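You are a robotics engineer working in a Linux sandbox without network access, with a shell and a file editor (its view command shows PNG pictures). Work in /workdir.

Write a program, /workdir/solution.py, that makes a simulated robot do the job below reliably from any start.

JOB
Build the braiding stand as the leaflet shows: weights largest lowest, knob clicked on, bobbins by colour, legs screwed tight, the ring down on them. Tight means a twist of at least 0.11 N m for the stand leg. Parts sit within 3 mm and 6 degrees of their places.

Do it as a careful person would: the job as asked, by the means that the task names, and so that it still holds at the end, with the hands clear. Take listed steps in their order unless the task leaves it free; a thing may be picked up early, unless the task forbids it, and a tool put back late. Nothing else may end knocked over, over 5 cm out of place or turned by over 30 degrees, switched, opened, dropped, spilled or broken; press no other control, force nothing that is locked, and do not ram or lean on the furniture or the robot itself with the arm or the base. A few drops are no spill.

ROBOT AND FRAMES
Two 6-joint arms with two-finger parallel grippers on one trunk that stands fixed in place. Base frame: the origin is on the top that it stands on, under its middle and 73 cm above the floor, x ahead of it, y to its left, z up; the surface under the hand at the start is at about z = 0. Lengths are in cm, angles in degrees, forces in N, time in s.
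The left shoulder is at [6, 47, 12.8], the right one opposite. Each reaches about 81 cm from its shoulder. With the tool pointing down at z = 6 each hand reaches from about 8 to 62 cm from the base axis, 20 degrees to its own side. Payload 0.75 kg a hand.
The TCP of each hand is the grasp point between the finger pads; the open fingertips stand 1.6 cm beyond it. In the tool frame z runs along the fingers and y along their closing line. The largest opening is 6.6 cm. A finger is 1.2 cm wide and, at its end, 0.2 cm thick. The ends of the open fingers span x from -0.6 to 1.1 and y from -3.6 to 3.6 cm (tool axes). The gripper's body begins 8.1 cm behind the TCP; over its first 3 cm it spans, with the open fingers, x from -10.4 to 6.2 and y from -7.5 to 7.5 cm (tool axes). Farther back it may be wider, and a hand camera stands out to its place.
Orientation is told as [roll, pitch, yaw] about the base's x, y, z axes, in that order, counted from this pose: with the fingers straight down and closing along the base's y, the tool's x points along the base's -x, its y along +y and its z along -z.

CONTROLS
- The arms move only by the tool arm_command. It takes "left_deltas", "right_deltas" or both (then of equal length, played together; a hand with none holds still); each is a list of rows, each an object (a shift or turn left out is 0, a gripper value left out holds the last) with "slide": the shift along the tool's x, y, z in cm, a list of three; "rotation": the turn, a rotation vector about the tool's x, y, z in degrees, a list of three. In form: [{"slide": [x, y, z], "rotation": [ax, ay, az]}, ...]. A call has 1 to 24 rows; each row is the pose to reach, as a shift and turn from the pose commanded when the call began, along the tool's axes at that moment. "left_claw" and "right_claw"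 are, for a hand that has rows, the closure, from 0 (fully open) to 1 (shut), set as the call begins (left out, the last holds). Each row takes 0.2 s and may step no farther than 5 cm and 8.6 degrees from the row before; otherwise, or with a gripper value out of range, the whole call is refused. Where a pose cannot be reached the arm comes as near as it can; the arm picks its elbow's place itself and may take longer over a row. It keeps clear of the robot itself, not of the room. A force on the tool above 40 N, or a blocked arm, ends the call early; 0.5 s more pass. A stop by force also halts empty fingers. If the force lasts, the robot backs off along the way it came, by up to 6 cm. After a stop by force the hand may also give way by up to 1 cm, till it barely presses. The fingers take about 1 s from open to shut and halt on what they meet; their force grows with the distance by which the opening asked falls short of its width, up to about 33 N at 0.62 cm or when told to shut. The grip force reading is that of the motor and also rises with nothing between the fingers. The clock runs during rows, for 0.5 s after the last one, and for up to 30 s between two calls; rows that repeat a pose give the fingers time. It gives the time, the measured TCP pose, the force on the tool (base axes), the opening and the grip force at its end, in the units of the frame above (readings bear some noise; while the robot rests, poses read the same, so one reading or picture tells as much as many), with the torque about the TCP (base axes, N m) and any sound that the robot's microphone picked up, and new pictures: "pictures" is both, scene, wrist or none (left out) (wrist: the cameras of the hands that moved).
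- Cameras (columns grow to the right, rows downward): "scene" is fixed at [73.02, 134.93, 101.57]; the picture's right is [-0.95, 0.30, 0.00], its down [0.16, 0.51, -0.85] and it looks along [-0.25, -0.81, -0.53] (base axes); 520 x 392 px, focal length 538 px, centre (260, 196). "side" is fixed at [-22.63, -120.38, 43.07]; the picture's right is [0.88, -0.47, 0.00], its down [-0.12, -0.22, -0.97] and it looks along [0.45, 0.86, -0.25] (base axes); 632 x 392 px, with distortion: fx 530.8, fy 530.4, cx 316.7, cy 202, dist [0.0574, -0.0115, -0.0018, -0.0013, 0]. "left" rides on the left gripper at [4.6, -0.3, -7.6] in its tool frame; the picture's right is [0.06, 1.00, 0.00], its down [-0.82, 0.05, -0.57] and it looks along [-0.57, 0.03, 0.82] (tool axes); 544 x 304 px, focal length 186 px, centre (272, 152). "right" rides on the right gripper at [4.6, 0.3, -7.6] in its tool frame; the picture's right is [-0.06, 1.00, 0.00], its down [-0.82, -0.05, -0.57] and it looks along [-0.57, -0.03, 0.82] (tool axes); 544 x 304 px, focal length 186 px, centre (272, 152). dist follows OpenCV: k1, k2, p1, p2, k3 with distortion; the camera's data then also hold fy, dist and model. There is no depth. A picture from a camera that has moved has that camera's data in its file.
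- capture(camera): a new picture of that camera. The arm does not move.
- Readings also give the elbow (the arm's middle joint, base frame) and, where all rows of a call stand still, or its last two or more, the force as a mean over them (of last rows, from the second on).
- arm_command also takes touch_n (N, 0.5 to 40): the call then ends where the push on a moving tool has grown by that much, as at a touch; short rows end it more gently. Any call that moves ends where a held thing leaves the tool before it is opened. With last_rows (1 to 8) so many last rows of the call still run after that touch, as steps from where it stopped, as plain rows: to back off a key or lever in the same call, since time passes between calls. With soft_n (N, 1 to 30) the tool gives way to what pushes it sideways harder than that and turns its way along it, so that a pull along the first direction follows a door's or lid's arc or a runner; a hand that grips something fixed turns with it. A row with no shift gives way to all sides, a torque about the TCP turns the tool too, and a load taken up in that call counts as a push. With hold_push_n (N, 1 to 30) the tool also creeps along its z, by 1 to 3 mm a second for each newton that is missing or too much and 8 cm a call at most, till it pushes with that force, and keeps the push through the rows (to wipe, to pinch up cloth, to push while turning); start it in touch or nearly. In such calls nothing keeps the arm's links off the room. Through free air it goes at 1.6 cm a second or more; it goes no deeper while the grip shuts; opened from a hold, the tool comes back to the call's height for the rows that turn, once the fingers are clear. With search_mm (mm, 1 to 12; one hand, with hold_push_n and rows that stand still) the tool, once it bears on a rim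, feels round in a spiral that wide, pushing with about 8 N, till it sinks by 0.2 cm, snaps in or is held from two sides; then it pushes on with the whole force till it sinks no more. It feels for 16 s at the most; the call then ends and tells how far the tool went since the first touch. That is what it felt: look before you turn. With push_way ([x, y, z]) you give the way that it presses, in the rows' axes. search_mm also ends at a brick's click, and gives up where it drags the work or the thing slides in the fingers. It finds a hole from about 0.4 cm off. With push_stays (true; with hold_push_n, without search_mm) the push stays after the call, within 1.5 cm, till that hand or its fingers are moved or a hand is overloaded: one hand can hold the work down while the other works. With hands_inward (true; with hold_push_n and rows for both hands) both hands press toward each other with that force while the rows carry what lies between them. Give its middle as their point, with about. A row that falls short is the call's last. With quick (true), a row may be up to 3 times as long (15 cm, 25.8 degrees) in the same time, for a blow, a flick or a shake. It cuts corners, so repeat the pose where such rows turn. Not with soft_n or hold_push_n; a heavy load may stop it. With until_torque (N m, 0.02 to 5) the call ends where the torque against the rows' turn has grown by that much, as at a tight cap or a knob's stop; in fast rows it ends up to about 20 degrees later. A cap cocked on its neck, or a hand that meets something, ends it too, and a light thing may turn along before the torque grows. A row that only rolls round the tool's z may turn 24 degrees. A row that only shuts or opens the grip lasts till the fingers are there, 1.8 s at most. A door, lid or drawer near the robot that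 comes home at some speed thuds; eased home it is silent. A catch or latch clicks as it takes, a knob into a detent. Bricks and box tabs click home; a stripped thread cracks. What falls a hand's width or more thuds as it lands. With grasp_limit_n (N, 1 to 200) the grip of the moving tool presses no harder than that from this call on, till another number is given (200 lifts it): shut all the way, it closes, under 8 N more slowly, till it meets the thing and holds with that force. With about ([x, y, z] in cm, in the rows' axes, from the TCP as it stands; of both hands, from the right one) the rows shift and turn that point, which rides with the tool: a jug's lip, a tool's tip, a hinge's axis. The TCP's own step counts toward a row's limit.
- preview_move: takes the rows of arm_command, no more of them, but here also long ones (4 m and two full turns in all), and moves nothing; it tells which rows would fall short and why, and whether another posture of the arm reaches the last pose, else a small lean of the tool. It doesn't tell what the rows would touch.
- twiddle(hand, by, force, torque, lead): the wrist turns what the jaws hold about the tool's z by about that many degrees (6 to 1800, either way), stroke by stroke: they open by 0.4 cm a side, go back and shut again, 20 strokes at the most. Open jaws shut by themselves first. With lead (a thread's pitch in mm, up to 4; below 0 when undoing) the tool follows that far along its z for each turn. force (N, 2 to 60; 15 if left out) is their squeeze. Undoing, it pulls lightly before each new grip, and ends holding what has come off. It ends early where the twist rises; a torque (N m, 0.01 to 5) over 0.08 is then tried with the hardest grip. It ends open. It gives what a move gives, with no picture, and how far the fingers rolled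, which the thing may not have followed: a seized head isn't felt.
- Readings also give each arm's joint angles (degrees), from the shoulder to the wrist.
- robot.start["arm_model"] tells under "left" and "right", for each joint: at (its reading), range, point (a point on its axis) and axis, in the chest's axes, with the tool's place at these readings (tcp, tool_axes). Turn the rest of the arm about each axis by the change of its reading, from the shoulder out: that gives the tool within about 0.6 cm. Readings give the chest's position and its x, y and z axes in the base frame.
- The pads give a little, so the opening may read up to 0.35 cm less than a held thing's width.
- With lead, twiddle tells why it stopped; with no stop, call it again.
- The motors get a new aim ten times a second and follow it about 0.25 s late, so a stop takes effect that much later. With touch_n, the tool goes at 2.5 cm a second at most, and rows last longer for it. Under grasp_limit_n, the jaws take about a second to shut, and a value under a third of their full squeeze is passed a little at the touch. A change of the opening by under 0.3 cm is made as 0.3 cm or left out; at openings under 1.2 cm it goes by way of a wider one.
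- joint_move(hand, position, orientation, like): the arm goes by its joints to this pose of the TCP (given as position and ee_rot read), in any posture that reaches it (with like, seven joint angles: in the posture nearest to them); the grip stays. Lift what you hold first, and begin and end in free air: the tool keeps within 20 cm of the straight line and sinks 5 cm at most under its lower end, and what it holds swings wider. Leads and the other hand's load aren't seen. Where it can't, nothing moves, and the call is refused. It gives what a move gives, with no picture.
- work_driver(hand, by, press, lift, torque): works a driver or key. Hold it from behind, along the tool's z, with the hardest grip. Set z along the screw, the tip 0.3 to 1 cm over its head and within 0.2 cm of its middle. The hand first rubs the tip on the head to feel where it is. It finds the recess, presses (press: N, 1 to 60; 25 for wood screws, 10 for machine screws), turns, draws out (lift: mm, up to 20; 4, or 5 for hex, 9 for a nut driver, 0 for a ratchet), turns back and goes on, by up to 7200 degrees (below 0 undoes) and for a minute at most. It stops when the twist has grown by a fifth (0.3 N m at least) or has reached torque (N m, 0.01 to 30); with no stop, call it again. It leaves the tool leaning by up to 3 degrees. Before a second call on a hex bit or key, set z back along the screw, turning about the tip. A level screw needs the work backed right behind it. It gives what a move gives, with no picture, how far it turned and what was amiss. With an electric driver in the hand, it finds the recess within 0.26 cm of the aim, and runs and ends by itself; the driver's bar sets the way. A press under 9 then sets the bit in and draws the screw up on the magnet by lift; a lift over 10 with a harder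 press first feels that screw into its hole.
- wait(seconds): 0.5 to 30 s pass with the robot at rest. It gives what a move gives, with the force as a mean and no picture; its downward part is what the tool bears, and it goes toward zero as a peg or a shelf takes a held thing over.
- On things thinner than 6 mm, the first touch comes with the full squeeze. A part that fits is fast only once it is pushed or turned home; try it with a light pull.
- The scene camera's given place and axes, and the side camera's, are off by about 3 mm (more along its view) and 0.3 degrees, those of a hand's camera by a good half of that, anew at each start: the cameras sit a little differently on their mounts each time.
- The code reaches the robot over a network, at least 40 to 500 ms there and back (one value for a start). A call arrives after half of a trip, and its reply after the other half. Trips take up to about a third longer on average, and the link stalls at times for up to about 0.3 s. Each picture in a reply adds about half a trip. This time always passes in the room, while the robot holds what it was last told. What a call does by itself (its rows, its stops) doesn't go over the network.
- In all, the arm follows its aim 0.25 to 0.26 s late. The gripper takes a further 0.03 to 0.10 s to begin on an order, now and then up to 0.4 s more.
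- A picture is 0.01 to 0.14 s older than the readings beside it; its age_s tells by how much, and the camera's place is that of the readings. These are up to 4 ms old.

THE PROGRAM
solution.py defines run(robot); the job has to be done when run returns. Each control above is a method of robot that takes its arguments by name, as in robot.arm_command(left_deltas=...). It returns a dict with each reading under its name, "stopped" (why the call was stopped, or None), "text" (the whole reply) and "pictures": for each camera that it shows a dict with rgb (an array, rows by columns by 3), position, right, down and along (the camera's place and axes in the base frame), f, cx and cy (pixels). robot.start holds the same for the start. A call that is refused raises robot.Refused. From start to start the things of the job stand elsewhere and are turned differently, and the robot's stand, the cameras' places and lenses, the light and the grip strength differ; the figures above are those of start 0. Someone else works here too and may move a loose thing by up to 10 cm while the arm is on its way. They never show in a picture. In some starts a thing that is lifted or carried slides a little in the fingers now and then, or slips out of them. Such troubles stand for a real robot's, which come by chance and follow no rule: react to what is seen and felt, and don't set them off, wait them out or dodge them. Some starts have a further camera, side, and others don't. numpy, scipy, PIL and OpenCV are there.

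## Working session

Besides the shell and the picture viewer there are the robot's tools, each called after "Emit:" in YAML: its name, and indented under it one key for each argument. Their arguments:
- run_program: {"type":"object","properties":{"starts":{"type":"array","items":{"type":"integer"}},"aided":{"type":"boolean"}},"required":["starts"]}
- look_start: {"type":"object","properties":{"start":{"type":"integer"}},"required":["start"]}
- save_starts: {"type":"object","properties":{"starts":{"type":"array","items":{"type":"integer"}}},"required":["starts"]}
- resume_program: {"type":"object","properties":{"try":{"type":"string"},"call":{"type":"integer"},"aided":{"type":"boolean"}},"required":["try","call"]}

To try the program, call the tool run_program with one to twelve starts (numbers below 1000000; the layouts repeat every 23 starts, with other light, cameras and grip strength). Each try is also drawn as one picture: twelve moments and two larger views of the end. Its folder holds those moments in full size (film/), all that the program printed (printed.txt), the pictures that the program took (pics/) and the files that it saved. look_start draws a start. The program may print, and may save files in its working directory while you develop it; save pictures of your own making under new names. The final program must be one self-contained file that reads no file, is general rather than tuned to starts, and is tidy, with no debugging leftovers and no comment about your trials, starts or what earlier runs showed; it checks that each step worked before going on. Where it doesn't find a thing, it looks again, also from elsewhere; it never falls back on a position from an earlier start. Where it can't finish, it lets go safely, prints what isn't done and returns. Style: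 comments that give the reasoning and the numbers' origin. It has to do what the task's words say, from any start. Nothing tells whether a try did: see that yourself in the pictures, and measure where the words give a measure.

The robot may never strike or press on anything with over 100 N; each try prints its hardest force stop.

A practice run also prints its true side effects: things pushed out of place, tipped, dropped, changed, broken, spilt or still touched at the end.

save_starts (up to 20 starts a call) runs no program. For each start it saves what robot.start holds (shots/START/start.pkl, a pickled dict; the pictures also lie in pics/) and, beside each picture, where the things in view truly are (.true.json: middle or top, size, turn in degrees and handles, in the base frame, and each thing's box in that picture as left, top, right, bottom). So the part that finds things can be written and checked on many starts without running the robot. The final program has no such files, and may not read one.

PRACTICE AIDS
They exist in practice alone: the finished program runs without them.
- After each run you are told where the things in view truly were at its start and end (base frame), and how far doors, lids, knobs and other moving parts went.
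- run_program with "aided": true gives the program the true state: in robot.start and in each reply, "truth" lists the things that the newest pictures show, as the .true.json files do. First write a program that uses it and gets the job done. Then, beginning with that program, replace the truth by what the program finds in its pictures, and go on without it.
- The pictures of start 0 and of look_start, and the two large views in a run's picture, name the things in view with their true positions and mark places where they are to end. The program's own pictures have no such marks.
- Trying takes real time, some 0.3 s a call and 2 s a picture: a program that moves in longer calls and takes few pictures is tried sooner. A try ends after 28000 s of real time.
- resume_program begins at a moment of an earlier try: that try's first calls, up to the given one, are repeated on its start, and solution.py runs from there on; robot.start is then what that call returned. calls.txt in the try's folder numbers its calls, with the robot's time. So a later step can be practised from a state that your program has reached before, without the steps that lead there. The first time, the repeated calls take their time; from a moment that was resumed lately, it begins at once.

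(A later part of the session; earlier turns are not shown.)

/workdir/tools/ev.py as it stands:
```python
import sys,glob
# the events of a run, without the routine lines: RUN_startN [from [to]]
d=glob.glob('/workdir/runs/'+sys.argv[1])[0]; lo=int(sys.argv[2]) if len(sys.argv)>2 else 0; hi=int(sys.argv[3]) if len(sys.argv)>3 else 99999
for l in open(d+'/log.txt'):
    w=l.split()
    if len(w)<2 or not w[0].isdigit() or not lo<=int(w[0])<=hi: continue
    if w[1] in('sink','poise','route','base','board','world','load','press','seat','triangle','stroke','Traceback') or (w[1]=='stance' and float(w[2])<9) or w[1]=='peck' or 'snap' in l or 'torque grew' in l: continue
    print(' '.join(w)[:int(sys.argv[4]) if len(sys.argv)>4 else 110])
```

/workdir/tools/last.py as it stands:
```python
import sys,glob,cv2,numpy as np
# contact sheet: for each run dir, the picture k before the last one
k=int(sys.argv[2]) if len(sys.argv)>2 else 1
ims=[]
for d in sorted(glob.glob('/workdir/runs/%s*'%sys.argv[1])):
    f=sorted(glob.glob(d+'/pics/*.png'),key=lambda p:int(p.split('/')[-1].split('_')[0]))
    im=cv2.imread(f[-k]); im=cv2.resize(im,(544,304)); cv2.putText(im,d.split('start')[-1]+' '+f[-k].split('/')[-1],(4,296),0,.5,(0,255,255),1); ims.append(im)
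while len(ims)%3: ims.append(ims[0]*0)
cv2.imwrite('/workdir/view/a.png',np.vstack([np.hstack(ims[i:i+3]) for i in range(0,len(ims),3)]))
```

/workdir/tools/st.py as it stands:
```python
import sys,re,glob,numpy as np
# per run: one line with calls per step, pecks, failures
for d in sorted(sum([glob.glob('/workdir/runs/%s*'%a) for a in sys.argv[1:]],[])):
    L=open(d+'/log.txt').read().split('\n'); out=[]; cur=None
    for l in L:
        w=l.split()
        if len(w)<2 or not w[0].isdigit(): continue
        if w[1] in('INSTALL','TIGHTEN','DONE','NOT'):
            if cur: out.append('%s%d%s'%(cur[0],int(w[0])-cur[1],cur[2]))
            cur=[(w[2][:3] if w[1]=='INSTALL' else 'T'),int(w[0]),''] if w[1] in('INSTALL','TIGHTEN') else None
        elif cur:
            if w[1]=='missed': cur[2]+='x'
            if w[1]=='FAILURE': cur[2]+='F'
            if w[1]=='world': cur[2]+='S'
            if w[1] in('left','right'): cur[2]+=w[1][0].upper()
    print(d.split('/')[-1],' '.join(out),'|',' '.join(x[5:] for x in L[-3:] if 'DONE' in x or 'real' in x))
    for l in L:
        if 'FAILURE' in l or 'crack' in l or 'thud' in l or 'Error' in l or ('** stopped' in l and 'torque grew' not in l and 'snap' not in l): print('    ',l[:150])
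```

Emit:
run_program:
  starts: [136,137,138,139,140,141,142,143,144,145,146,147]

```text
start 136: the program ran to its end; ended at 1425 s after 806 calls; force stops 0; side effects: none; picture: runs/040_start136/film.png
truly, at the start (base frame, cm): braiding stand base middle [24.4, -1.3, 4.1], turned 7.0 degrees; largest counterweight middle [28.1, -45.6, 0.6], turned 88.0 degrees; large counterweight middle [39.4, -46.4, 0.6], turned 158.0 degrees; small counterweight middle [54.0, -39.7, 0.6], turned -139.0 degrees; smallest counterweight middle [46.5, -12.5, 0.6], turned -87.0 degrees; braiding bobbin middle [35.6, -18.6, 1.8], turned -173.0 degrees; braiding bobbin middle [24.8, -37.6, 1.8], turned 20.0 degrees; braiding bobbin middle [14.5, -19.1, 1.8], turned 32.0 degrees; braiding bobbin middle [45.4, -21.2, 1.8], turned -89.0 degrees; braiding bobbin middle [36.2, -31.5, 1.8], turned -109.0 degrees; braiding bobbin middle [29.1, -26.9, 1.8], turned 106.0 degrees; braiding bobbin middle [7.4, -29.7, 1.8], turned 23.0 degrees; braiding bobbin middle [28.4, -20.4, 1.8], turned -94.0 degrees; top ring middle [37.6, 29.5, 0.8], turned -55.0 degrees; weight knob middle [48.2, -34.3, 1.1], turned -102.0 degrees; stand leg middle [7.7, 30.7, 8.7], turned -51.0 degrees
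truly, at the end (base frame, cm): braiding stand base middle [24.3, -1.5, 4.1], turned 8.0 degrees; largest counterweight middle [24.4, -1.5, 2.8], turned 155.0 degrees; large counterweight middle [24.3, -1.5, 4.0], turned -118.0 degrees; small counterweight middle [24.3, -1.5, 5.2], turned -70.0 degrees; smallest counterweight middle [24.3, -1.5, 6.4], turned -78.0 degrees; braiding bobbin middle [26.1, 8.0, 4.0], turned -179.0 degrees; braiding bobbin middle [22.6, -11.0, 4.0], turned 15.0 degrees; braiding bobbin middle [28.7, -10.1, 4.0], turned 10.0 degrees; braiding bobbin middle [20.0, 7.2, 4.0], turned -46.0 degrees; braiding bobbin middle [33.9, -3.2, 4.0], turned -71.0 degrees; braiding bobbin middle [14.8, 0.2, 4.0], turned 136.0 degrees; braiding bobbin middle [15.7, -5.9, 4.0], turned 17.0 degrees; braiding bobbin middle [32.9, 3.0, 4.0], turned -100.0 degrees; top ring middle [24.3, -1.5, 16.0], turned -82.0 degrees; weight knob middle [24.3, -1.5, 8.2], turned -49.0 degrees; stand leg middle [28.9, -4.9, 9.5], turned -21.0 degrees

start 137: the program ran to its end; ended at 1357 s after 807 calls; force stops 0; side effects: none; picture: runs/040_start137/film.png
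truly, at the start (base frame, cm): braiding stand base middle [34.0, -1.0, 4.1], turned -90.0 degrees; largest counterweight middle [42.9, -37.3, 0.6], turned 45.0 degrees; large counterweight middle [5.4, -15.7, 0.6], turned 160.0 degrees; small counterweight middle [12.9, -19.7, 0.6], turned 38.0 degrees; smallest counterweight middle [11.5, -4.6, 0.6], turned -26.0 degrees; braiding bobbin middle [30.9, -26.2, 1.8], turned -97.0 degrees; braiding bobbin middle [16.5, -32.8, 1.8], turned -64.0 degrees; braiding bobbin middle [18.0, -5.0, 1.8], turned -59.0 degrees; braiding bobbin middle [32.4, -31.5, 1.8], turned -175.0 degrees; braiding bobbin middle [28.4, -39.9, 1.8], turned -57.0 degrees; braiding bobbin middle [28.5, -19.4, 1.8], turned -73.0 degrees; braiding bobbin middle [22.9, -27.5, 1.8], turned -98.0 degrees; braiding bobbin middle [42.6, -17.3, 1.8], turned 115.0 degrees; top ring middle [46.9, 26.5, 0.8], turned -50.0 degrees; weight knob middle [40.6, -23.8, 1.1], turned 56.0 degrees; stand leg middle [16.9, 32.2, 8.7], turned -80.0 degrees
truly, at the end (base frame, cm): braiding stand base middle [33.6, -1.3, 4.1], turned -90.0 degrees; largest counterweight middle [33.6, -1.3, 2.8], turned 120.0 degrees; large counterweight middle [33.6, -1.3, 4.0], turned 160.0 degrees; small counterweight middle [33.7, -1.2, 5.2], turned 23.0 degrees; smallest counterweight middle [33.6, -1.2, 6.4], turned 18.0 degrees; braiding bobbin middle [42.8, -4.3, 4.0], turned -98.0 degrees; braiding bobbin middle [24.5, 1.8, 4.0], turned -61.0 degrees; braiding bobbin middle [42.8, 1.9, 4.0], turned -89.0 degrees; braiding bobbin middle [24.4, -4.4, 4.0], turned 169.0 degrees; braiding bobbin middle [30.6, -10.4, 4.0], turned -36.0 degrees; braiding bobbin middle [36.7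, 8.0, 4.0], turned -59.0 degrees; braiding bobbin middle [36.8, -10.5, 4.0], turned -99.0 degrees; braiding bobbin middle [30.5, 7.9, 4.0], turned 129.0 degrees; top ring middle [33.7, -1.3, 16.0], turned 0.0 degrees; weight knob middle [33.6, -1.3, 8.2], turned 72.0 degrees; stand leg middle [37.7, -5.2, 9.5], turned -104.0 degrees

start 138: the program ran to its end; ended at 1774 s after 925 calls; force stops 0; side effects: none; picture: runs/040_start138/film.png
truly, at the start (base frame, cm): braiding stand base middle [36.2, -2.0, 4.1], turned -83.0 degrees; largest counterweight middle [44.3, -38.5, 0.6], turned -36.0 degrees; large counterweight middle [53.6, -28.7, 0.6], turned -22.0 degrees; small counterweight middle [25.0, -34.1, 0.6], turned -127.0 degrees; smallest counterweight middle [31.5, -47.4, 0.6], turned 113.0 degrees; braiding bobbin middle [42.1, -19.8, 1.8], turned -119.0 degrees; braiding bobbin middle [23.2, -46.2, 1.8], turned -7.0 degrees; braiding bobbin middle [11.7, -11.2, 1.8], turned 109.0 degrees; braiding bobbin middle [35.5, -34.9, 1.8], turned -150.0 degrees; braiding bobbin middle [25.9, -40.5, 1.8], turned 104.0 degrees; braiding bobbin middle [13.2, -22.5, 1.8], turned -109.0 degrees; braiding bobbin middle [23.3, -25.1, 1.8], turned 32.0 degrees; braiding bobbin middle [34.1, -19.7, 1.8], turned -63.0 degrees; top ring middle [39.9, 26.7, 0.8], turned -68.0 degrees; weight knob middle [47.3, -27.9, 1.1], turned -88.0 degrees; stand leg middle [19.1, 31.9, 8.7], turned -105.0 degrees
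truly, at the end (base frame, cm): braiding stand base middle [35.8, -2.3, 4.1], turned -85.0 degrees; largest counterweight middle [35.7, -2.4, 2.8], turned 49.0 degrees; large counterweight middle [35.7, -2.3, 4.0], turned 144.0 degrees; small counterweight middle [35.7, -2.3, 5.2], turned -134.0 degrees; smallest counterweight middle [35.8, -2.3, 6.4], turned 155.0 degrees; braiding bobbin middle [26.3, -0.1, 4.0], turned -93.0 degrees; braiding bobbin middle [45.2, -4.6, 4.0], turned 179.0 degrees; braiding bobbin middle [44.7, 1.5, 4.0], turned 147.0 degrees; braiding bobbin middle [26.9, -6.2, 4.0], turned -130.0 degrees; braiding bobbin middle [38.0, 7.0, 4.0], turned 71.0 degrees; braiding bobbin middle [33.5, -11.7, 4.0], turned -166.0 degrees; braiding bobbin middle [39.6, -11.2, 4.0], turned 28.0 degrees; braiding bobbin middle [31.9, 6.5, 4.0], turned -49.0 degrees; top ring middle [35.8, -2.4, 16.0], turned -85.0 degrees; weight knob middle [35.8, -2.3, 8.2], turned -23.0 degrees; stand leg middle [40.1, -6.0, 9.5], turned -101.0 degrees
Mishap: the right arm was stopped: stopped in row 5 (right hand): the held thing left the tool; the commanded pose is now the measured one
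Mishap: the blue bobbin sits askew in the fingers
Mishap: the blue bobbin sits askew in the fingers

start 139: the program ran to its end; ended at 1407 s after 815 calls; force stops 0; side effects: none; picture: runs/040_start139/film.png
truly, at the start (base frame, cm): braiding stand base middle [32.8, -0.6, 4.1], turned -93.0 degrees; largest counterweight middle [44.3, -42.6, 0.6], turned -160.0 degrees; large counterweight middle [13.1, -27.7, 0.6], turned 27.0 degrees; small counterweight middle [38.5, -19.0, 0.6], turned 79.0 degrees; smallest counterweight middle [47.3, -31.1, 0.6], turned 140.0 degrees; braiding bobbin middle [41.9, -26.9, 1.8], turned -81.0 degrees; braiding bobbin middle [25.3, -43.6, 1.8], turned 114.0 degrees; braiding bobbin middle [25.7, -18.6, 1.8], turned -17.0 degrees; braiding bobbin middle [34.3, -31.7, 1.8], turned -115.0 degrees; braiding bobbin middle [32.3, -38.0, 1.8], turned 38.0 degrees; braiding bobbin middle [16.1, -21.1, 1.8], turned -99.0 degrees; braiding bobbin middle [27.2, -26.5, 1.8], turned -75.0 degrees; braiding bobbin middle [31.8, -20.1, 1.8], turned 72.0 degrees; top ring middle [37.0, 28.4, 0.8], turned -105.0 degrees; weight knob middle [59.1, -32.8, 1.1], turned 48.0 degrees; stand leg middle [20.6, 35.6, 8.7], turned -100.0 degrees
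truly, at the end (base frame, cm): braiding stand base middle [32.4, -0.5, 4.1], turned -92.0 degrees; largest counterweight middle [32.4, -0.6, 2.8], turned -86.0 degrees; large counterweight middle [32.4, -0.6, 4.0], turned 28.0 degrees; small counterweight middle [32.4, -0.5, 5.2], turned 105.0 degrees; smallest counterweight middle [32.4, -0.5, 6.4], turned -145.0 degrees; braiding bobbin middle [41.6, -3.9, 4.0], turned -55.0 degrees; braiding bobbin middle [23.4, 2.8, 4.0], turned 125.0 degrees; braiding bobbin middle [41.8, 2.3, 4.0], turned 35.0 degrees; braiding bobbin middle [23.2, -3.4, 4.0], turned -84.0 degrees; braiding bobbin middle [29.1, -9.6, 4.0], turned 51.0 degrees; braiding bobbin middle [35.8, 8.6, 4.0], turned -116.0 degrees; braiding bobbin middle [29.6, 8.7, 4.0], turned -40.0 degrees; braiding bobbin middle [35.2, -9.9, 4.0], turned 80.0 degrees; top ring middle [32.5, -0.6, 16.0], turned -92.0 degrees; weight knob middle [32.4, -0.5, 8.2], turned -47.0 degrees; stand leg middle [36.3, -4.6, 9.5], turned -114.0 degrees

start 140: the program ran to its end; ended at 1352 s after 783 calls; force stops 0; side effects: none; picture: runs/040_start140/film.png
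truly, at the start (base frame, cm): braiding stand base middle [35.1, -2.4, 4.1], turned 92.0 degrees; largest counterweight middle [5.1, -30.7, 0.6], turned -91.0 degrees; large counterweight middle [51.9, -34.9, 0.6], turned 3.0 degrees; small counterweight middle [15.4, -25.4, 0.6], turned 128.0 degrees; smallest counterweight middle [12.2, -13.6, 0.6], turned -14.0 degrees; braiding bobbin middle [30.5, -25.5, 1.8], turned -58.0 degrees; braiding bobbin middle [25.4, -43.0, 1.8], turned 108.0 degrees; braiding bobbin middle [18.7, -17.0, 1.8], turned -61.0 degrees; braiding bobbin middle [42.1, -33.0, 1.8], turned -110.0 degrees; braiding bobbin middle [36.7, -41.9, 1.8], turned -129.0 degrees; braiding bobbin middle [36.5, -31.7, 1.8], turned 5.0 degrees; braiding bobbin middle [24.3, -35.0, 1.8], turned -55.0 degrees; braiding bobbin middle [31.2, -18.8, 1.8], turned -81.0 degrees; top ring middle [39.7, 24.7, 0.8], turned -92.0 degrees; weight knob middle [43.4, -27.7, 1.1], turned -95.0 degrees; stand leg middle [23.4, 30.7, 8.7], turned -115.0 degrees
truly, at the end (base frame, cm): braiding stand base middle [34.9, -2.6, 4.1], turned 91.0 degrees; largest counterweight middle [34.9, -2.6, 2.8], turned -89.0 degrees; large counterweight middle [34.9, -2.6, 4.0], turned 65.0 degrees; small counterweight middle [34.9, -2.6, 5.2], turned 131.0 degrees; smallest counterweight middle [34.9, -2.6, 6.4], turned -27.0 degrees; braiding bobbin middle [44.2, -5.5, 4.0], turned -43.0 degrees; braiding bobbin middle [25.6, 0.2, 4.0], turned 129.0 degrees; braiding bobbin middle [44.1, 0.6, 4.0], turned -66.0 degrees; braiding bobbin middle [25.7, -5.9, 4.0], turned -36.0 degrees; braiding bobbin middle [32.0, -11.9, 4.0], turned -128.0 degrees; braiding bobbin middle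 [37.8, 6.6, 4.0], turned 37.0 degrees; braiding bobbin middle [31.6, 6.5, 4.0], turned -23.0 degrees; braiding bobbin middle [38.2, -11.7, 4.0], turned -112.0 degrees; top ring middle [34.9, -2.7, 16.0], turned -179.0 degrees; weight knob middle [34.9, -2.6, 8.2], turned -109.0 degrees; stand leg middle [39.0, -6.5, 9.5], turned -110.0 degrees

start 141: the program ran to its end; ended at 1450 s after 831 calls; force stops 0; side effects: none; picture: runs/040_start141/film.png
truly, at the start (base frame, cm): braiding stand base middle [30.7, -0.1, 4.1], turned -92.0 degrees; largest counterweight middle [53.1, -26.5, 0.6], turned 79.0 degrees; large counterweight middle [40.8, -18.6, 0.6], turned -25.0 degrees; small counterweight middle [24.0, -47.4, 0.6], turned -61.0 degrees; smallest counterweight middle [54.5, -44.7, 0.6], turned -135.0 degrees; braiding bobbin middle [28.6, -24.5, 1.8], turned 42.0 degrees; braiding bobbin middle [11.2, -28.7, 1.8], turned 137.0 degrees; braiding bobbin middle [12.3, -17.8, 1.8], turned 100.0 degrees; braiding bobbin middle [29.7, -33.2, 1.8], turned -112.0 degrees; braiding bobbin middle [36.7, -44.1, 1.8], turned -70.0 degrees; braiding bobbin middle [20.9, -17.0, 1.8], turned 34.0 degrees; braiding bobbin middle [19.8, -24.1, 1.8], turned 137.0 degrees; braiding bobbin middle [31.1, -16.6, 1.8], turned 35.0 degrees; top ring middle [40.8, 25.9, 0.8], turned -70.0 degrees; weight knob middle [34.9, -30.2, 1.1], turned -19.0 degrees; stand leg middle [24.1, 34.9, 8.7], turned -109.0 degrees
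truly, at the end (base frame, cm): braiding stand base middle [30.3, -0.9, 4.1], turned -93.0 degrees; largest counterweight middle [30.2, -0.8, 2.8], turned 74.0 degrees; large counterweight middle [30.3, -0.9, 4.0], turned -1.0 degrees; smallest counterweight middle [30.3, -0.8, 6.4], turned -78.0 degrees; braiding bobbin middle [39.3, -4.4, 4.0], turned 52.0 degrees; braiding bobbin middle [21.3, 2.7, 4.0], turned 123.0 degrees; braiding bobbin middle [39.6, 1.8, 4.0], turned 69.0 degrees; braiding bobbin middle [20.9, -3.5, 4.0], turned -72.0 degrees; braiding bobbin middle [26.7, -9.9, 4.0], turned -41.0 degrees; braiding bobbin middle [33.8, 8.2, 4.0], turned 91.0 degrees; braiding bobbin middle [32.9, -10.2, 4.0], turned 125.0 degrees; braiding bobbin middle [27.6, 8.5, 4.0], turned 50.0 degrees; top ring middle [30.3, -0.9, 16.0], turned -93.0 degrees; weight knob middle [30.3, -0.9, 8.2], turned 8.0 degrees; stand leg middle [34.1, -5.1, 9.5], turned -155.0 degrees; stand leg middle [26.1, -4.6, 9.5], turned -82.0 degrees

start 142: the program ran to its end; ended at 1493 s after 870 calls; force stops 0; side effects: none; picture: runs/040_start142/film.png
truly, at the start (base frame, cm): braiding stand base middle [32.5, 4.8, 4.1], turned -92.0 degrees; largest counterweight middle [49.0, -22.3, 0.6], turned -76.0 degrees; large counterweight middle [37.7, -22.1, 0.6], turned -8.0 degrees; small counterweight middle [33.9, -28.8, 0.6], turned -128.0 degrees; smallest counterweight middle [20.5, -27.6, 0.6], turned -175.0 degrees; braiding bobbin middle [34.0, -15.8, 1.8], turned -63.0 degrees; braiding bobbin middle [12.2, -26.2, 1.8], turned 0.0 degrees; braiding bobbin middle [16.5, -10.4, 1.8], turned -153.0 degrees; braiding bobbin middle [29.0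, -21.4, 1.8], turned -89.0 degrees; braiding bobbin middle [38.8, -38.2, 1.8], turned 120.0 degrees; braiding bobbin middle [13.9, -19.2, 1.8], turned -71.0 degrees; braiding bobbin middle [29.3, -39.7, 1.8], turned -56.0 degrees; braiding bobbin middle [22.7, -16.8, 1.8], turned -81.0 degrees; top ring middle [31.7, 28.5, 0.8], turned -89.0 degrees; weight knob middle [56.1, -20.9, 1.1], turned -65.0 degrees; stand leg middle [11.3, 28.2, 8.7], turned -79.0 degrees
truly, at the end (base frame, cm): braiding stand base middle [32.0, 4.1, 4.1], turned -91.0 degrees; largest counterweight middle [32.0, 4.1, 2.8], turned -78.0 degrees; large counterweight middle [32.0, 4.2, 4.0], turned -6.0 degrees; small counterweight middle [32.0, 4.1, 5.2], turned -101.0 degrees; smallest counterweight middle [32.0, 4.1, 6.4], turned -177.0 degrees; braiding bobbin middle [22.9, 7.4, 4.0], turned -23.0 degrees; braiding bobbin middle [41.1, 0.9, 4.0], turned -8.0 degrees; braiding bobbin middle [41.2, 7.1, 4.0], turned -113.0 degrees; braiding bobbin middle [22.7, 1.1, 4.0], turned -61.0 degrees; braiding bobbin middle [28.7, -5.0, 4.0], turned 142.0 degrees; braiding bobbin middle [35.3, 13.2, 4.0], turned 19.0 degrees; braiding bobbin middle [34.9, -5.2, 4.0], turned -9.0 degrees; braiding bobbin middle [29.1, 13.3, 4.0], turned -85.0 degrees; top ring middle [32.0, 4.1, 16.0], turned -91.0 degrees; stand leg middle [35.9, 0.0, 9.5], turned -67.0 degrees; stand leg middle [27.9, 0.2, 9.5], turned -82.0 degrees

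start 143: the program ran to its end; ended at 1572 s after 880 calls; force stops 0; side effects: none; picture: runs/040_start143/film.png
truly, at the start (base frame, cm): braiding stand base middle [20.4, 8.6, 4.1], turned -3.0 degrees; largest counterweight middle [8.8, -16.9, 0.6], turned -161.0 degrees; large counterweight middle [40.7, 6.6, 0.6], turned -98.0 degrees; small counterweight middle [11.1, -30.9, 0.6], turned -91.0 degrees; smallest counterweight middle [62.9, -17.0, 0.6], turned 141.0 degrees; braiding bobbin middle [39.4, -7.4, 1.8], turned -91.0 degrees; braiding bobbin middle [34.2, -25.9, 1.8], turned 74.0 degrees; braiding bobbin middle [26.1, -11.6, 1.8], turned -111.0 degrees; braiding bobbin middle [46.7, -17.1, 1.8], turned -78.0 degrees; braiding bobbin middle [41.5, -25.0, 1.8], turned 179.0 degrees; braiding bobbin middle [19.3, -9.9, 1.8], turned -149.0 degrees; braiding bobbin middle [32.0, -15.3, 1.8], turned 160.0 degrees; braiding bobbin middle [33.1, -7.6, 1.8], turned -98.0 degrees; top ring middle [36.0, 32.9, 0.8], turned -82.0 degrees; weight knob middle [41.9, -16.8, 1.1], turned -86.0 degrees; stand leg middle [21.2, 41.8, 8.7], turned -94.0 degrees
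truly, at the end (base frame, cm): braiding stand base middle [20.4, 8.4, 4.1], turned -3.0 degrees; largest counterweight middle [20.4, 8.4, 2.8], turned -166.0 degrees; large counterweight middle [20.4, 8.5, 4.0], turned -128.0 degrees; small counterweight middle [20.4, 8.5, 5.2], turned 57.0 degrees; braiding bobbin middle [24.0, 17.4, 4.0], turned 170.0 degrees; braiding bobbin middle [16.8, -0.6, 4.0], turned 72.0 degrees; braiding bobbin middle [17.8, 17.8, 4.0], turned -55.0 degrees; braiding bobbin middle [23.0, -1.0, 4.0], turned -66.0 degrees; braiding bobbin middle [29.4, 4.8, 4.0], turned -131.0 degrees; braiding bobbin middle [11.4, 12.0, 4.0], turned -144.0 degrees; braiding bobbin middle [11.1, 5.8, 4.0], turned -149.0 degrees; braiding bobbin middle [29.8, 11.0, 4.0], turned -101.0 degrees; top ring middle [20.4, 8.4, 16.0], turned -93.0 degrees; weight knob middle [20.4, 8.4, 8.2], turned -13.0 degrees; stand leg middle [16.7, 12.6, 9.5], turned -157.0 degrees; stand leg middle [24.6, 12.2, 9.5], turned -66.0 degrees

start 144: the program ran to its end; ended at 1634 s after 869 calls; force stops 0; side effects: none; picture: runs/040_start144/film.png
truly, at the start (base frame, cm): braiding stand base middle [34.0, -1.0, 4.1], turned -90.0 degrees; largest counterweight middle [40.3, -45.5, 0.6], turned 36.0 degrees; large counterweight middle [39.6, -20.9, 0.6], turned -101.0 degrees; small counterweight middle [8.1, -7.7, 0.6], turned -25.0 degrees; smallest counterweight middle [40.1, -28.5, 0.6], turned 21.0 degrees; braiding bobbin middle [28.4, -26.4, 1.8], turned 11.0 degrees; braiding bobbin middle [15.0, -31.9, 1.8], turned 100.0 degrees; braiding bobbin middle [15.7, -8.5, 1.8], turned 86.0 degrees; braiding bobbin middle [38.7,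 -38.3, 1.8], turned 98.0 degrees; braiding bobbin middle [24.7, -42.5, 1.8], turned 60.0 degrees; braiding bobbin middle [19.7, -17.6, 1.8], turned 4.0 degrees; braiding bobbin middle [22.3, -30.0, 1.8], turned 67.0 degrees; braiding bobbin middle [26.4, -17.6, 1.8], turned 149.0 degrees; top ring middle [40.5, 24.4, 0.8], turned -75.0 degrees; weight knob middle [52.3, -33.6, 1.1], turned 116.0 degrees; stand leg middle [20.7, 37.6, 8.7], turned -74.0 degrees
truly, at the end (base frame, cm): braiding stand base middle [33.5, -0.9, 4.1], turned -89.0 degrees; largest counterweight middle [33.5, -0.9, 2.8], turned 50.0 degrees; large counterweight middle [33.5, -0.9, 4.0], turned -70.0 degrees; small counterweight middle [33.5, -0.9, 5.2], turned -49.0 degrees; smallest counterweight middle [33.6, -0.8, 6.4], turned 50.0 degrees; braiding bobbin middle [42.8, -3.7, 4.0], turned 39.0 degrees; braiding bobbin middle [24.3, 2.1, 4.0], turned 100.0 degrees; braiding bobbin middle [42.6, 2.5, 4.0], turned 113.0 degrees; braiding bobbin middle [24.4, -4.2, 4.0], turned 144.0 degrees; braiding bobbin middle [30.7, -10.1, 4.0], turned 54.0 degrees; braiding bobbin middle [36.5, 8.4, 4.0], turned 77.0 degrees; braiding bobbin middle [30.3, 8.3, 4.0], turned 96.0 degrees; braiding bobbin middle [36.8, -9.9, 4.0], turned 159.0 degrees; top ring middle [33.6, -0.9, 16.0], turned -179.0 degrees; weight knob middle [33.5, -0.9, 8.2], turned 168.0 degrees; stand leg middle [37.6, -4.8, 9.5], turned -103.0 degrees
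Mishap: the green bobbin sits askew in the fingers
Mishap: the green bobbin sits askew in the fingers

start 145: the program ran to its end; ended at 1758 s after 820 calls; force stops 0; side effects: none; picture: runs/040_start145/film.png
truly, at the start (base frame, cm): braiding stand base middle [27.4, -1.3, 4.1], turned -94.0 degrees; largest counterweight middle [40.1, -42.1, 0.6], turned 117.0 degrees; large counterweight middle [17.5, -19.1, 0.6], turned 176.0 degrees; small counterweight middle [44.3, -19.3, 0.6], turned 150.0 degrees; smallest counterweight middle [56.3, -27.2, 0.6], turned -14.0 degrees; braiding bobbin middle [43.0, -26.4, 1.8], turned -74.0 degrees; braiding bobbin middle [26.6, -33.9, 1.8], turned -12.0 degrees; braiding bobbin middle [25.8, -18.7, 1.8], turned 94.0 degrees; braiding bobbin middle [35.1, -25.0, 1.8], turned -83.0 degrees; braiding bobbin middle [42.2, -32.5, 1.8], turned -64.0 degrees; braiding bobbin middle [11.2, -24.9, 1.8], turned 20.0 degrees; braiding bobbin middle [17.8, -30.4, 1.8], turned 29.0 degrees; braiding bobbin middle [33.7, -18.1, 1.8], turned -87.0 degrees; top ring middle [40.2, 26.5, 0.8], turned -89.0 degrees; weight knob middle [50.9, -35.9, 1.1], turned -98.0 degrees; stand leg middle [23.6, 32.6, 8.7], turned -119.0 degrees
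truly, at the end (base frame, cm): braiding stand base middle [27.0, -1.9, 4.1], turned -91.0 degrees; largest counterweight middle [27.0, -1.9, 2.8], turned -168.0 degrees; large counterweight middle [27.0, -1.9, 4.0], turned -154.0 degrees; small counterweight middle [27.1, -1.9, 5.2], turned 177.0 degrees; smallest counterweight middle [27.0, -1.9, 6.4], turned -46.0 degrees; braiding bobbin middle [17.9, 1.4, 4.0], turned -5.0 degrees; braiding bobbin middle [36.2, -5.2, 4.0], turned 17.0 degrees; braiding bobbin middle [36.3, 1.0, 4.0], turned 78.0 degrees; braiding bobbin middle [17.8, -4.8, 4.0], turned -84.0 degrees; braiding bobbin middle [23.7, -11.0, 4.0], turned -65.0 degrees; braiding bobbin middle [24.2, 7.4, 4.0], turned 52.0 degrees; braiding bobbin middle [30.0, -11.2, 4.0], turned -99.0 degrees; top ring middle [27.0, -1.9, 16.0], turned -92.0 degrees; weight knob middle [27.0, -1.9, 8.2], turned -38.0 degrees; stand leg middle [30.9, -6.0, 9.5], turned -104.0 degrees; stand leg middle [22.9, -5.8, 9.5], turned -88.0 degrees

start 146: the program ran to its end; ended at 1901 s after 857 calls; force stops 0; side effects: none; picture: runs/040_start146/film.png
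truly, at the start (base frame, cm): braiding stand base middle [25.3, -1.6, 4.1], turned -6.0 degrees; largest counterweight middle [49.5, -26.5, 0.6], turned -89.0 degrees; large counterweight middle [18.9, -33.8, 0.6], turned -27.0 degrees; small counterweight middle [39.5, -30.5, 0.6], turned -82.0 degrees; smallest counterweight middle [40.9, -16.6, 0.6], turned -179.0 degrees; braiding bobbin middle [31.5, -24.7, 1.8], turned -97.0 degrees; braiding bobbin middle [28.0, -37.9, 1.8], turned 49.0 degrees; braiding bobbin middle [25.7, -18.5, 1.8], turned -84.0 degrees; braiding bobbin middle [41.8, -23.7, 1.8], turned -8.0 degrees; braiding bobbin middle [42.9, -43.3, 1.8], turned 28.0 degrees; braiding bobbin middle [15.2, -19.8, 1.8], turned 79.0 degrees; braiding bobbin middle [29.5, -30.7, 1.8], turned -98.0 degrees; braiding bobbin middle [34.4, -18.7, 1.8], turned -98.0 degrees; top ring middle [41.8, 22.9, 0.8], turned -175.0 degrees; weight knob middle [56.9, -29.8, 1.1], turned 84.0 degrees; stand leg middle [27.4, 32.4, 8.7], turned -125.0 degrees
truly, at the end (base frame, cm): braiding stand base middle [24.7, -2.4, 4.1], turned -6.0 degrees; largest counterweight middle [24.8, -2.3, 2.8], turned -81.0 degrees; large counterweight middle [24.7, -2.4, 4.0], turned -23.0 degrees; small counterweight middle [24.7, -2.3, 5.2], turned -59.0 degrees; smallest counterweight middle [24.7, -2.4, 6.4], turned 104.0 degrees; braiding bobbin middle [20.7, -11.2, 4.0], turned -119.0 degrees; braiding bobbin middle [28.7, 6.5, 4.0], turned 107.0 degrees; braiding bobbin middle [22.5, 7.1, 4.0], turned -77.0 degrees; braiding bobbin middle [26.8, -11.8, 4.0], turned 31.0 degrees; braiding bobbin middle [33.5, -6.3, 4.0], turned 76.0 degrees; braiding bobbin middle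 [15.9, 1.6, 4.0], turned 88.0 degrees; braiding bobbin middle [34.1, -0.2, 4.0], turned -75.0 degrees; braiding bobbin middle [15.2, -4.5, 4.0], turned -104.0 degrees; top ring middle [24.8, -2.4, 16.0], turned 174.0 degrees; weight knob middle [24.7, -2.4, 8.2], turned -148.0 degrees; stand leg middle [28.3, -6.7, 9.5], turned -99.0 degrees
Mishap: the right arm was stopped: stopped in row 7 (right hand): the held thing left the tool; the commanded pose is now the measured one
Mishap: the right arm was stopped: stopped in row 12 (right hand): the held thing left the tool; the commanded pose is now the measured one

start 147: the program ran to its end; ended at 1459 s after 794 calls; force stops 0; side effects: none; picture: runs/040_start147/film.png
truly, at the start (base frame, cm): braiding stand base middle [29.0, 4.0, 4.1], turned -90.0 degrees; largest counterweight middle [49.4, -27.3, 0.6], turned -169.0 degrees; large counterweight middle [42.2, -15.1, 0.6], turned -98.0 degrees; small counterweight middle [34.7, -28.3, 0.6], turned -112.0 degrees; smallest counterweight middle [32.0, -36.9, 0.6], turned -114.0 degrees; braiding bobbin middle [24.1, -19.4, 1.8], turned 66.0 degrees; braiding bobbin middle [10.2, -35.0, 1.8], turned -27.0 degrees; braiding bobbin middle [15.2, -11.3, 1.8], turned 55.0 degrees; braiding bobbin middle [26.1, -28.6, 1.8], turned -77.0 degrees; braiding bobbin middle [12.4, -26.3, 1.8], turned -150.0 degrees; braiding bobbin middle [8.1, -9.2, 1.8], turned 106.0 degrees; braiding bobbin middle [9.0, -18.2, 1.8], turned -74.0 degrees; braiding bobbin middle [34.5, -13.6, 1.8], turned 36.0 degrees; top ring middle [36.4, 31.7, 0.8], turned -76.0 degrees; weight knob middle [25.6, -13.1, 1.1], turned 171.0 degrees; stand leg middle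 [16.3, 37.1, 8.7], turned -103.0 degrees
truly, at the end (base frame, cm): braiding stand base middle [28.9, 4.0, 4.1], turned -89.0 degrees; largest counterweight middle [28.8, 4.0, 2.8], turned -106.0 degrees; large counterweight middle [28.9, 4.1, 4.0], turned 5.0 degrees; small counterweight middle [28.8, 4.1, 5.2], turned -81.0 degrees; smallest counterweight middle [28.9, 4.1, 6.4], turned -69.0 degrees; braiding bobbin middle [38.1, 1.1, 4.0], turned 73.0 degrees; braiding bobbin middle [19.6, 6.9, 4.0], turned 176.0 degrees; braiding bobbin middle [38.0, 7.4, 4.0], turned 101.0 degrees; braiding bobbin middle [19.7, 0.7, 4.0], turned -36.0 degrees; braiding bobbin middle [26.0, -5.3, 4.0], turned -174.0 degrees; braiding bobbin middle [31.7, 13.4, 4.0], turned 174.0 degrees; braiding bobbin middle [32.2, -5.1, 4.0], turned -96.0 degrees; braiding bobbin middle [25.6, 13.2, 4.0], turned 65.0 degrees; top ring middle [28.9, 4.1, 16.0], turned -88.0 degrees; weight knob middle [28.9, 4.0, 8.2], turned 163.0 degrees; stand leg middle [24.8, 8.0, 9.5], turned -143.0 degrees
```

```bash
cd /workdir; python3 tools/st.py 040 | cut -c1-260; python3 tools/ev.py 040_start138 380 560 | cut -c1-170;  python3 tools/ev.py 040_start144 340 450 | cut -c1-170; python3 tools/last.py 040_ 4
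```

```text
040_start136 lar25R lar29R sma28R sma28R kno31R yel27R yel28R red28R red25R gre30R gre28R blu29R blu28R leg32L T48 leg31L T48 leg30L T44 leg42Lxx T50 rin53L | DONE real 1053 cpu 95
040_start137 lar30R lar30R sma29R sma32R kno29R yel34L yel31R red27R red32R gre30R gre27R blu31R blu32R leg33L T49 leg27L T47 leg30L T44 leg28L T43 rin48L | DONE real 980 cpu 94
040_start138 lar28R lar54RFSR sma32R sma33R kno38Rx yel34L yel32R red29R red32R gre30R gre27R blu59RFFR blu27R leg41Lx T55 leg42Lx T47 leg43Lx T48 leg32L T48 rin50L | DONE real 1228 cpu 104
      103 ** stopped: stopped in row 5 (right hand): the held thing left the tool; the commanded pose is now the measured one heard: None
      103 FAILURE the right arm was stopped: stopped in row 5 (right hand): the held thing left the tool; the commanded pose is now the measured one
      447 FAILURE the blue bobbin sits askew in the fingers
      450 FAILURE the blue bobbin sits askew in the fingers
040_start139 lar28R lar28R sma27R sma28R kno32R yel31R yel28R red39RSR red27R gre28R gre29R blu32R blu27R leg30L T49 leg32L T46 leg29L T45 leg39Lx T44 rin53L | DONE real 1058 cpu 96
040_start140 lar28R lar28R sma27R sma31R kno33R yel28R yel30R red26R red28R gre28R gre28R blu30R blu30R leg31L T47 leg28L T46 leg28L T51 leg26L T44 rin43L | DONE real 1017 cpu 96
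040_start141 lar29R lar26R sma33R sma30R kno29R yel28R yel28R red28R red30R gre27R gre30R blu35R blu27R leg26L T48 leg40Lx T59 leg31L T50 leg38Lx T45 rin50L | DONE real 1086 cpu 93
040_start142 lar30R lar35R sma28R sma30R kno55RL yel28L yel29R red32R red33R gre29L gre33R blu30L blu30R leg41Lx T45 leg36Lx T50 leg34L T45 leg28L T59 rin46L | DONE real 1102 cpu 101
040_start143 lar31R lar31L sma31R sma52RL kno33R yel30L yel30R red44Lx red32R gre35L gre28R blu32L blu29R leg44Lxx T47 leg39Lx T44 leg31L T46 leg33L T44 rin48L | DONE real 1171 cpu 104
040_start144 lar29R lar29R sma33R sma32R kno36R yel27L yel30R red30R red30R gre60RFFR gre29R blu31L blu30R leg32L T51 leg33L T46 leg34L T47 leg38Lx T48 rin50L | DONE real 1171 cpu 97
      354 FAILURE the green bobbin sits askew in the fingers
      357 FAILURE the green bobbin sits askew in the fingers
040_start145 lar26R lar27R sma28R sma30R kno33R yel27R yel27R red29R red31RR gre29R gre25R blu31R blu28R leg28L T51 leg33L T48 leg33L T55 leg37Lx T46 rin54L | DONE real 1243 cpu 95
040_start146 lar27R lar55RFSR sma27R sma58RFSR kno33R yel27R yel29R red29R red26R gre27R gre28R blu29R blu28R leg30L T45 leg30L T45 leg36L T44 leg39Lx T47 rin54L | DONE real 1289 cpu 107
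      104 ** stopped: stopped in row 7 (right hand): the held thing left the tool; the commanded pose is now the measured one heard: None
      104 FAILURE the right arm was stopped: stopped in row 7 (right hand): the held thing left the tool; the commanded pose is now the measured one
      185 ** stopped: stopped in row 12 (right hand): the held thing left the tool; the commanded pose is now the measured one heard: None
      185 FAILURE the right arm was stopped: stopped in row 12 (right hand): the held thing left the tool; the commanded pose is now the measured one
040_start147 lar33R lar28R sma26R sma30R kno33R yel28L yel32R red28R red28R gre33R gre32R blu32LL blu30R leg28L T46 leg30L T45 leg27L T45 leg27L T44 rin45L | DONE real 1087 cpu 94
386 grip 2.88 [-0.08 0. 0.01 -0. -0.74 -0. ]
406 INSTALL green bobbin [9.21 3.1 2.2 ]
406 move 0.1 relay 0.1 [ 22.54 -25.24 -0.08] 0
406 right lean 0 [ 53.73 -1.75 133.01 -1.51 46.05 -4.78] [47.72 32.49 75.64 -1.51 69.18 -1.98]
409 close green bobbin 0.95 285 [ 22.6 -25.09 0.04] 0
409 close green bobbin 0.95 282 [ 22.6 -25.09 0.03] 0
416 grip 2.83 [-0.18 0. -0.16 0. -1.8 -0. ]
433 INSTALL blue bobbin [-9.21 3.1 2.2 ]
433 move 4.1 relay 4.1 [ 25.46 -40.62 -0.06] 0
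433 right lean 22 [ 5.33 -24.6 158.78 26.44 29.43 -60.44] [ 63.65 49.09 48.29 -12.24 60.6 31.94]
436 close blue bobbin 0.97 365 [ 25.03 -40.51 0.03] 0
436 close blue bobbin 0.98 362 [ 25.02 -40.51 0.03] 0
443 grip 2.83 [-0.09 0. -0.17 -0. -0.32 0. ]
447 stance inf best inf
447 FAILURE the blue bobbin sits askew in the fingers
450 stance inf best inf
450 FAILURE the blue bobbin sits askew in the fingers
465 move 4.3 relay 4.3 [ 21.93 -22.4 0. ] 0
465 right lean 22 [ 48.02 -6.01 141.83 28.54 28.78 -64.95] [ 63.52 49.66 47.13 -12.46 61.33 32.34]
468 close blue bobbin 0.98 354 [ 22.07 -22.33 0.07] 0
468 close blue bobbin 0.98 354 [ 22.07 -22.33 0.07] 0
468 close blue bobbin 0.92 397 [ 12.5 -22.39 0.02] 0
474 grip 3.07 [-0.08 0. 0.08 -0. -0.63 -0. ]
492 INSTALL blue bobbin [ 9.21 -3.1 2.2 ]
492 move 0.2 relay 0.2 [ 12.5 -22.39 0.02] 0
492 right lean 0 [ 76.19 -4.83 136.56 -1.57 45.81 2.61] [53.14 24.49 89.45 -1.57 63.57 34.09]
495 close blue bobbin 0.91 274 [ 12.6 -22.29 0.1 ] 0
495 close blue bobbin 0.91 273 [ 12.6 -22.29 0.1 ] 0
503 grip 3.09 [ 0.18 0. 0.11 -0. 0.43 0. ]
519 INSTALL leg [4. 4. 2.2]
519 move 3.7 relay 3.7 [19. 32. 1.4] 0
519 left lean 24 [-41.3 -43.44 151.82 -10.11 49.47 21.41] [-56.9 42.7 48.8 0.97 64.55 -5.13]
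523 close leg 0.91 131 [19.02 31.99 1.44] 0
531 grip 2.06 [ 0.01 0. 0.03 0. -0.45 0. ]
544 missed [0.06 0.14 1.37]
560 TIGHTEN right [ 51.33 39.63 50.92 -1.55 86.97 -147.61]
340 INSTALL green bobbin [-9.21 -3.1 2.2 ]
340 move 1.7 relay 1.7 [ 22.13 -30.13 -0.01] 0
340 right lean 15 [ 47.66 -17.41 151.35 -3.24 30.81 4.31] [67.2 46.44 52.14 -4.15 66.17 8.63]
343 close green bobbin 0.97 327 [ 22.27 -29.93 0.02] 0
343 close green bobbin 0.97 327 [ 22.27 -29.93 0.02] 0
351 grip 2.80 [-0.27 0. -0.21 -0. -1.11 0. ]
354 stance inf best inf
354 FAILURE the green bobbin sits askew in the fingers
357 stance inf best inf
357 FAILURE the green bobbin sits askew in the fingers
372 move 1.8 relay 1.8 [ 37.93 -18.23 0. ] 0
372 right lean 15 [ 42.66 15.33 110.72 -1.03 38.79 -2.28] [67.2 47.06 50.85 -4.3 67.02 9.26]
375 close green bobbin 0.97 325 [ 37.95 -18.19 -0.06] 0
375 close green bobbin 0.97 325 [ 37.95 -18.19 -0.06] 0
382 grip 3.05 [-0.19 0. -0.05 -0. -1.19 -0. ]
400 INSTALL green bobbin [9.21 3.1 2.2 ]
400 move 0.3 relay 0.3 [ 26.3 -17.69 0.01] 0
400 right lean 0 [ 56.34 11.43 115.18 -2.42 53.17 27.39] [50.85 30.08 80.27 -2.42 69.43 7.41]
403 close green bobbin 0.90 269 [ 26.45 -17.52 -0.09] 0
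403 close green bobbin 0.90 269 [ 26.45 -17.52 -0.1 ] 0
412 grip 2.80 [-0.21 0. -0.11 -0. -0.89 -0. ]
429 INSTALL blue bobbin [-9.21 3.1 2.2 ]
429 move 5.1 relay 5.1 [ 19.86 -17.77 0.02] 0
429 left lean 28 [-78.78 52.56 48.06 3.61 52.21 -5.48] [-60.76 25.53 93.24 33.25 51.76 -79.26]
434 close blue bobbin 0.88 336 [ 19.89 -17.73 0.01] 0
434 close blue bobbin 0.88 336 [ 19.89 -17.73 0.01] 0
442 grip 2.97 [-0.29 0. 0.07 -0. -0.34 0. ]
```

View /workdir/view/a.png

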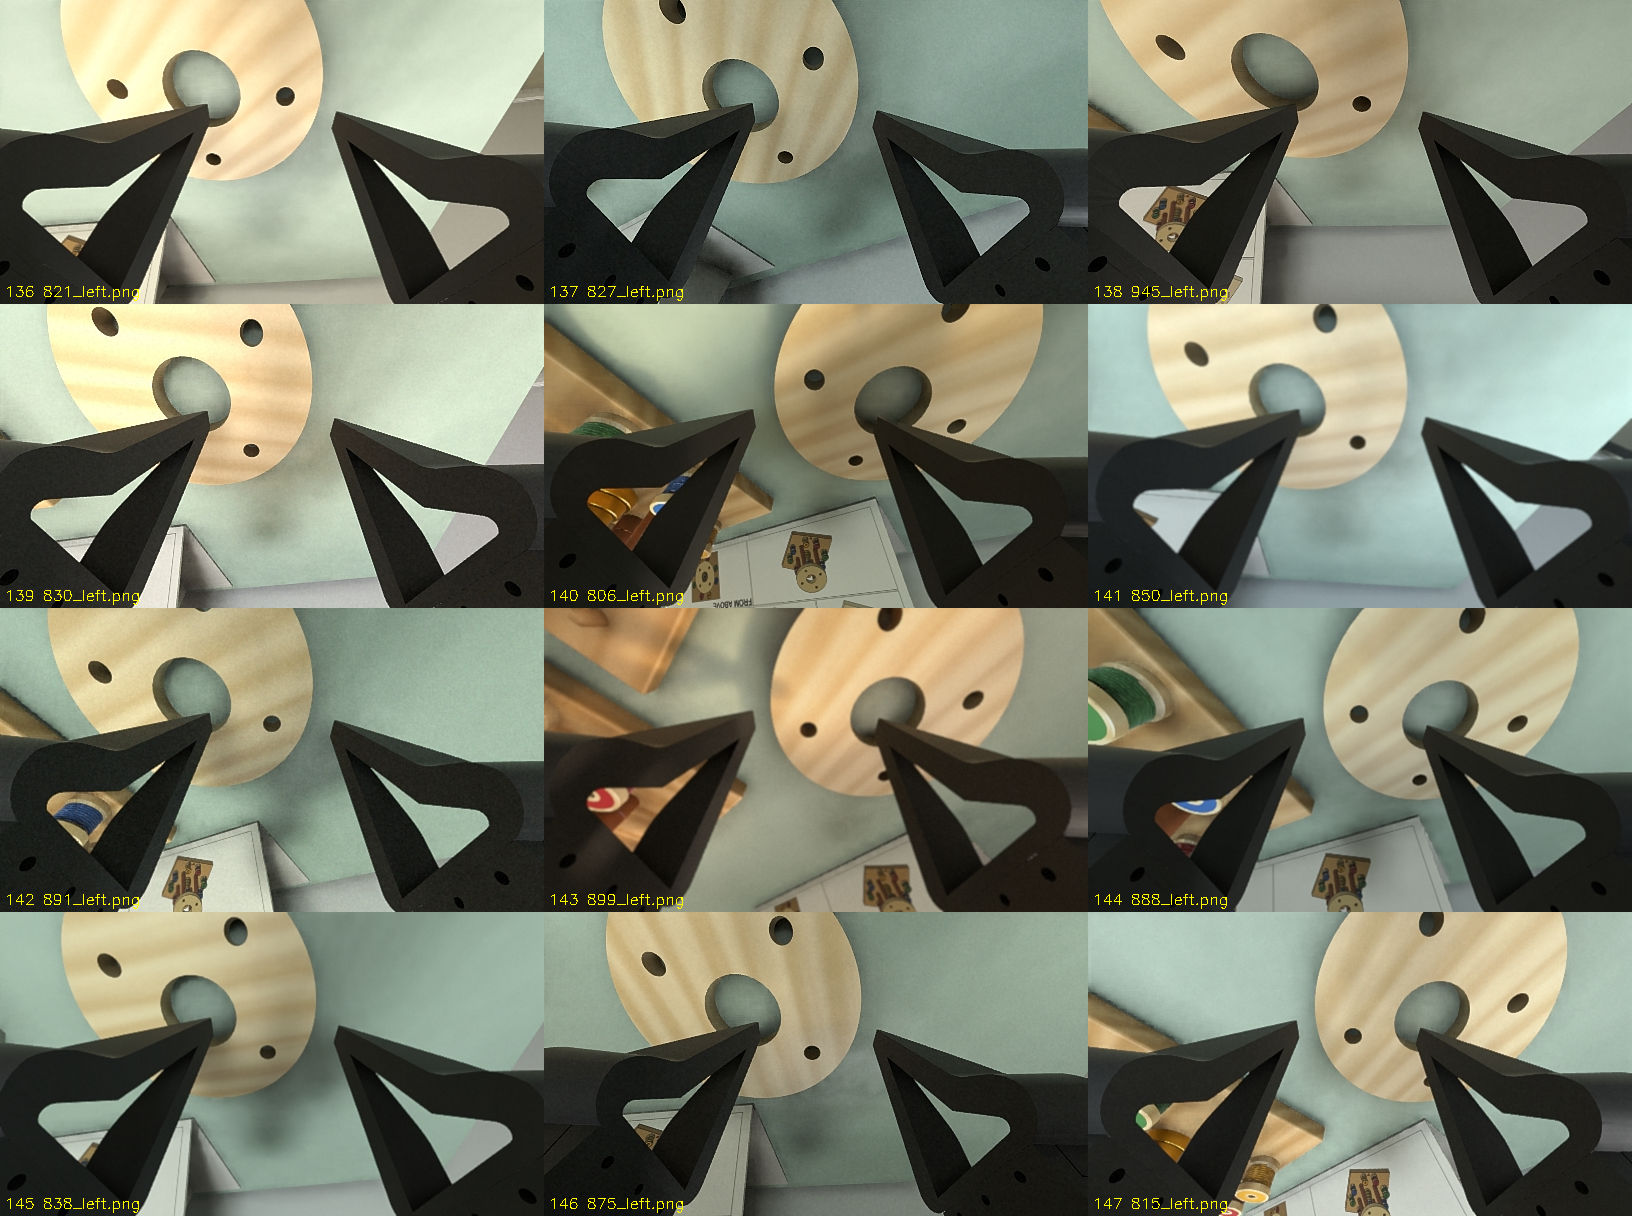

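```bash
cd /workdir; python3 tools/last.py 040_ 5; grep -h "load" runs/040_start138/log.txt | awk '$1>=443 && $1<=452'; grep -h "load" runs/040_start144/log.txt | awk '$1>=350 && $1<=358'; for s in 136 137 138 139 140 141 142 143 144 145 146 147; do echo $s $(grep -c snap runs/040_start$s/log.txt) $(grep twist runs/040_start$s/log.txt | awk '{print $3}' | tr '\n' ' ') $(grep " push" runs/040_start$s/log.txt | awk '{print "push",$3}'); done
```

```text
 447   load 0.96 288 [ -0.73   0.     0.54   0.38 -21.39  -0.  ] 2.91
 354   load 0.90 249 [ -0.56   0.03   0.43  -0.2  -13.73   0.  ] 2.86
136 1 0.194 0.186 0.175 0.206 push -0.01
137 2 0.192 0.235 0.211 0.265 push -0.15
138 2 0.258 0.243 0.174 0.174 push 0.02
139 2 0.212 0.188 0.184 0.173 push -0.02
140 2 0.217 0.213 0.234 0.199 push -0.06
141 2 0.177 0.165 0.210 0.196 0.188 push -0.04
142 2 0.195 0.182 0.190 0.165 0.180 push -0.02
143 2 0.206 0.202 0.206 0.221 push 0.04
144 2 0.220 0.205 0.224 0.204 push 0.08
145 2 0.216 0.223 0.241 0.230 push -0.11
146 2 0.208 0.200 0.241 0.207 push 0.05
147 2 0.199 0.197 0.201 0.195 push -0.09
```

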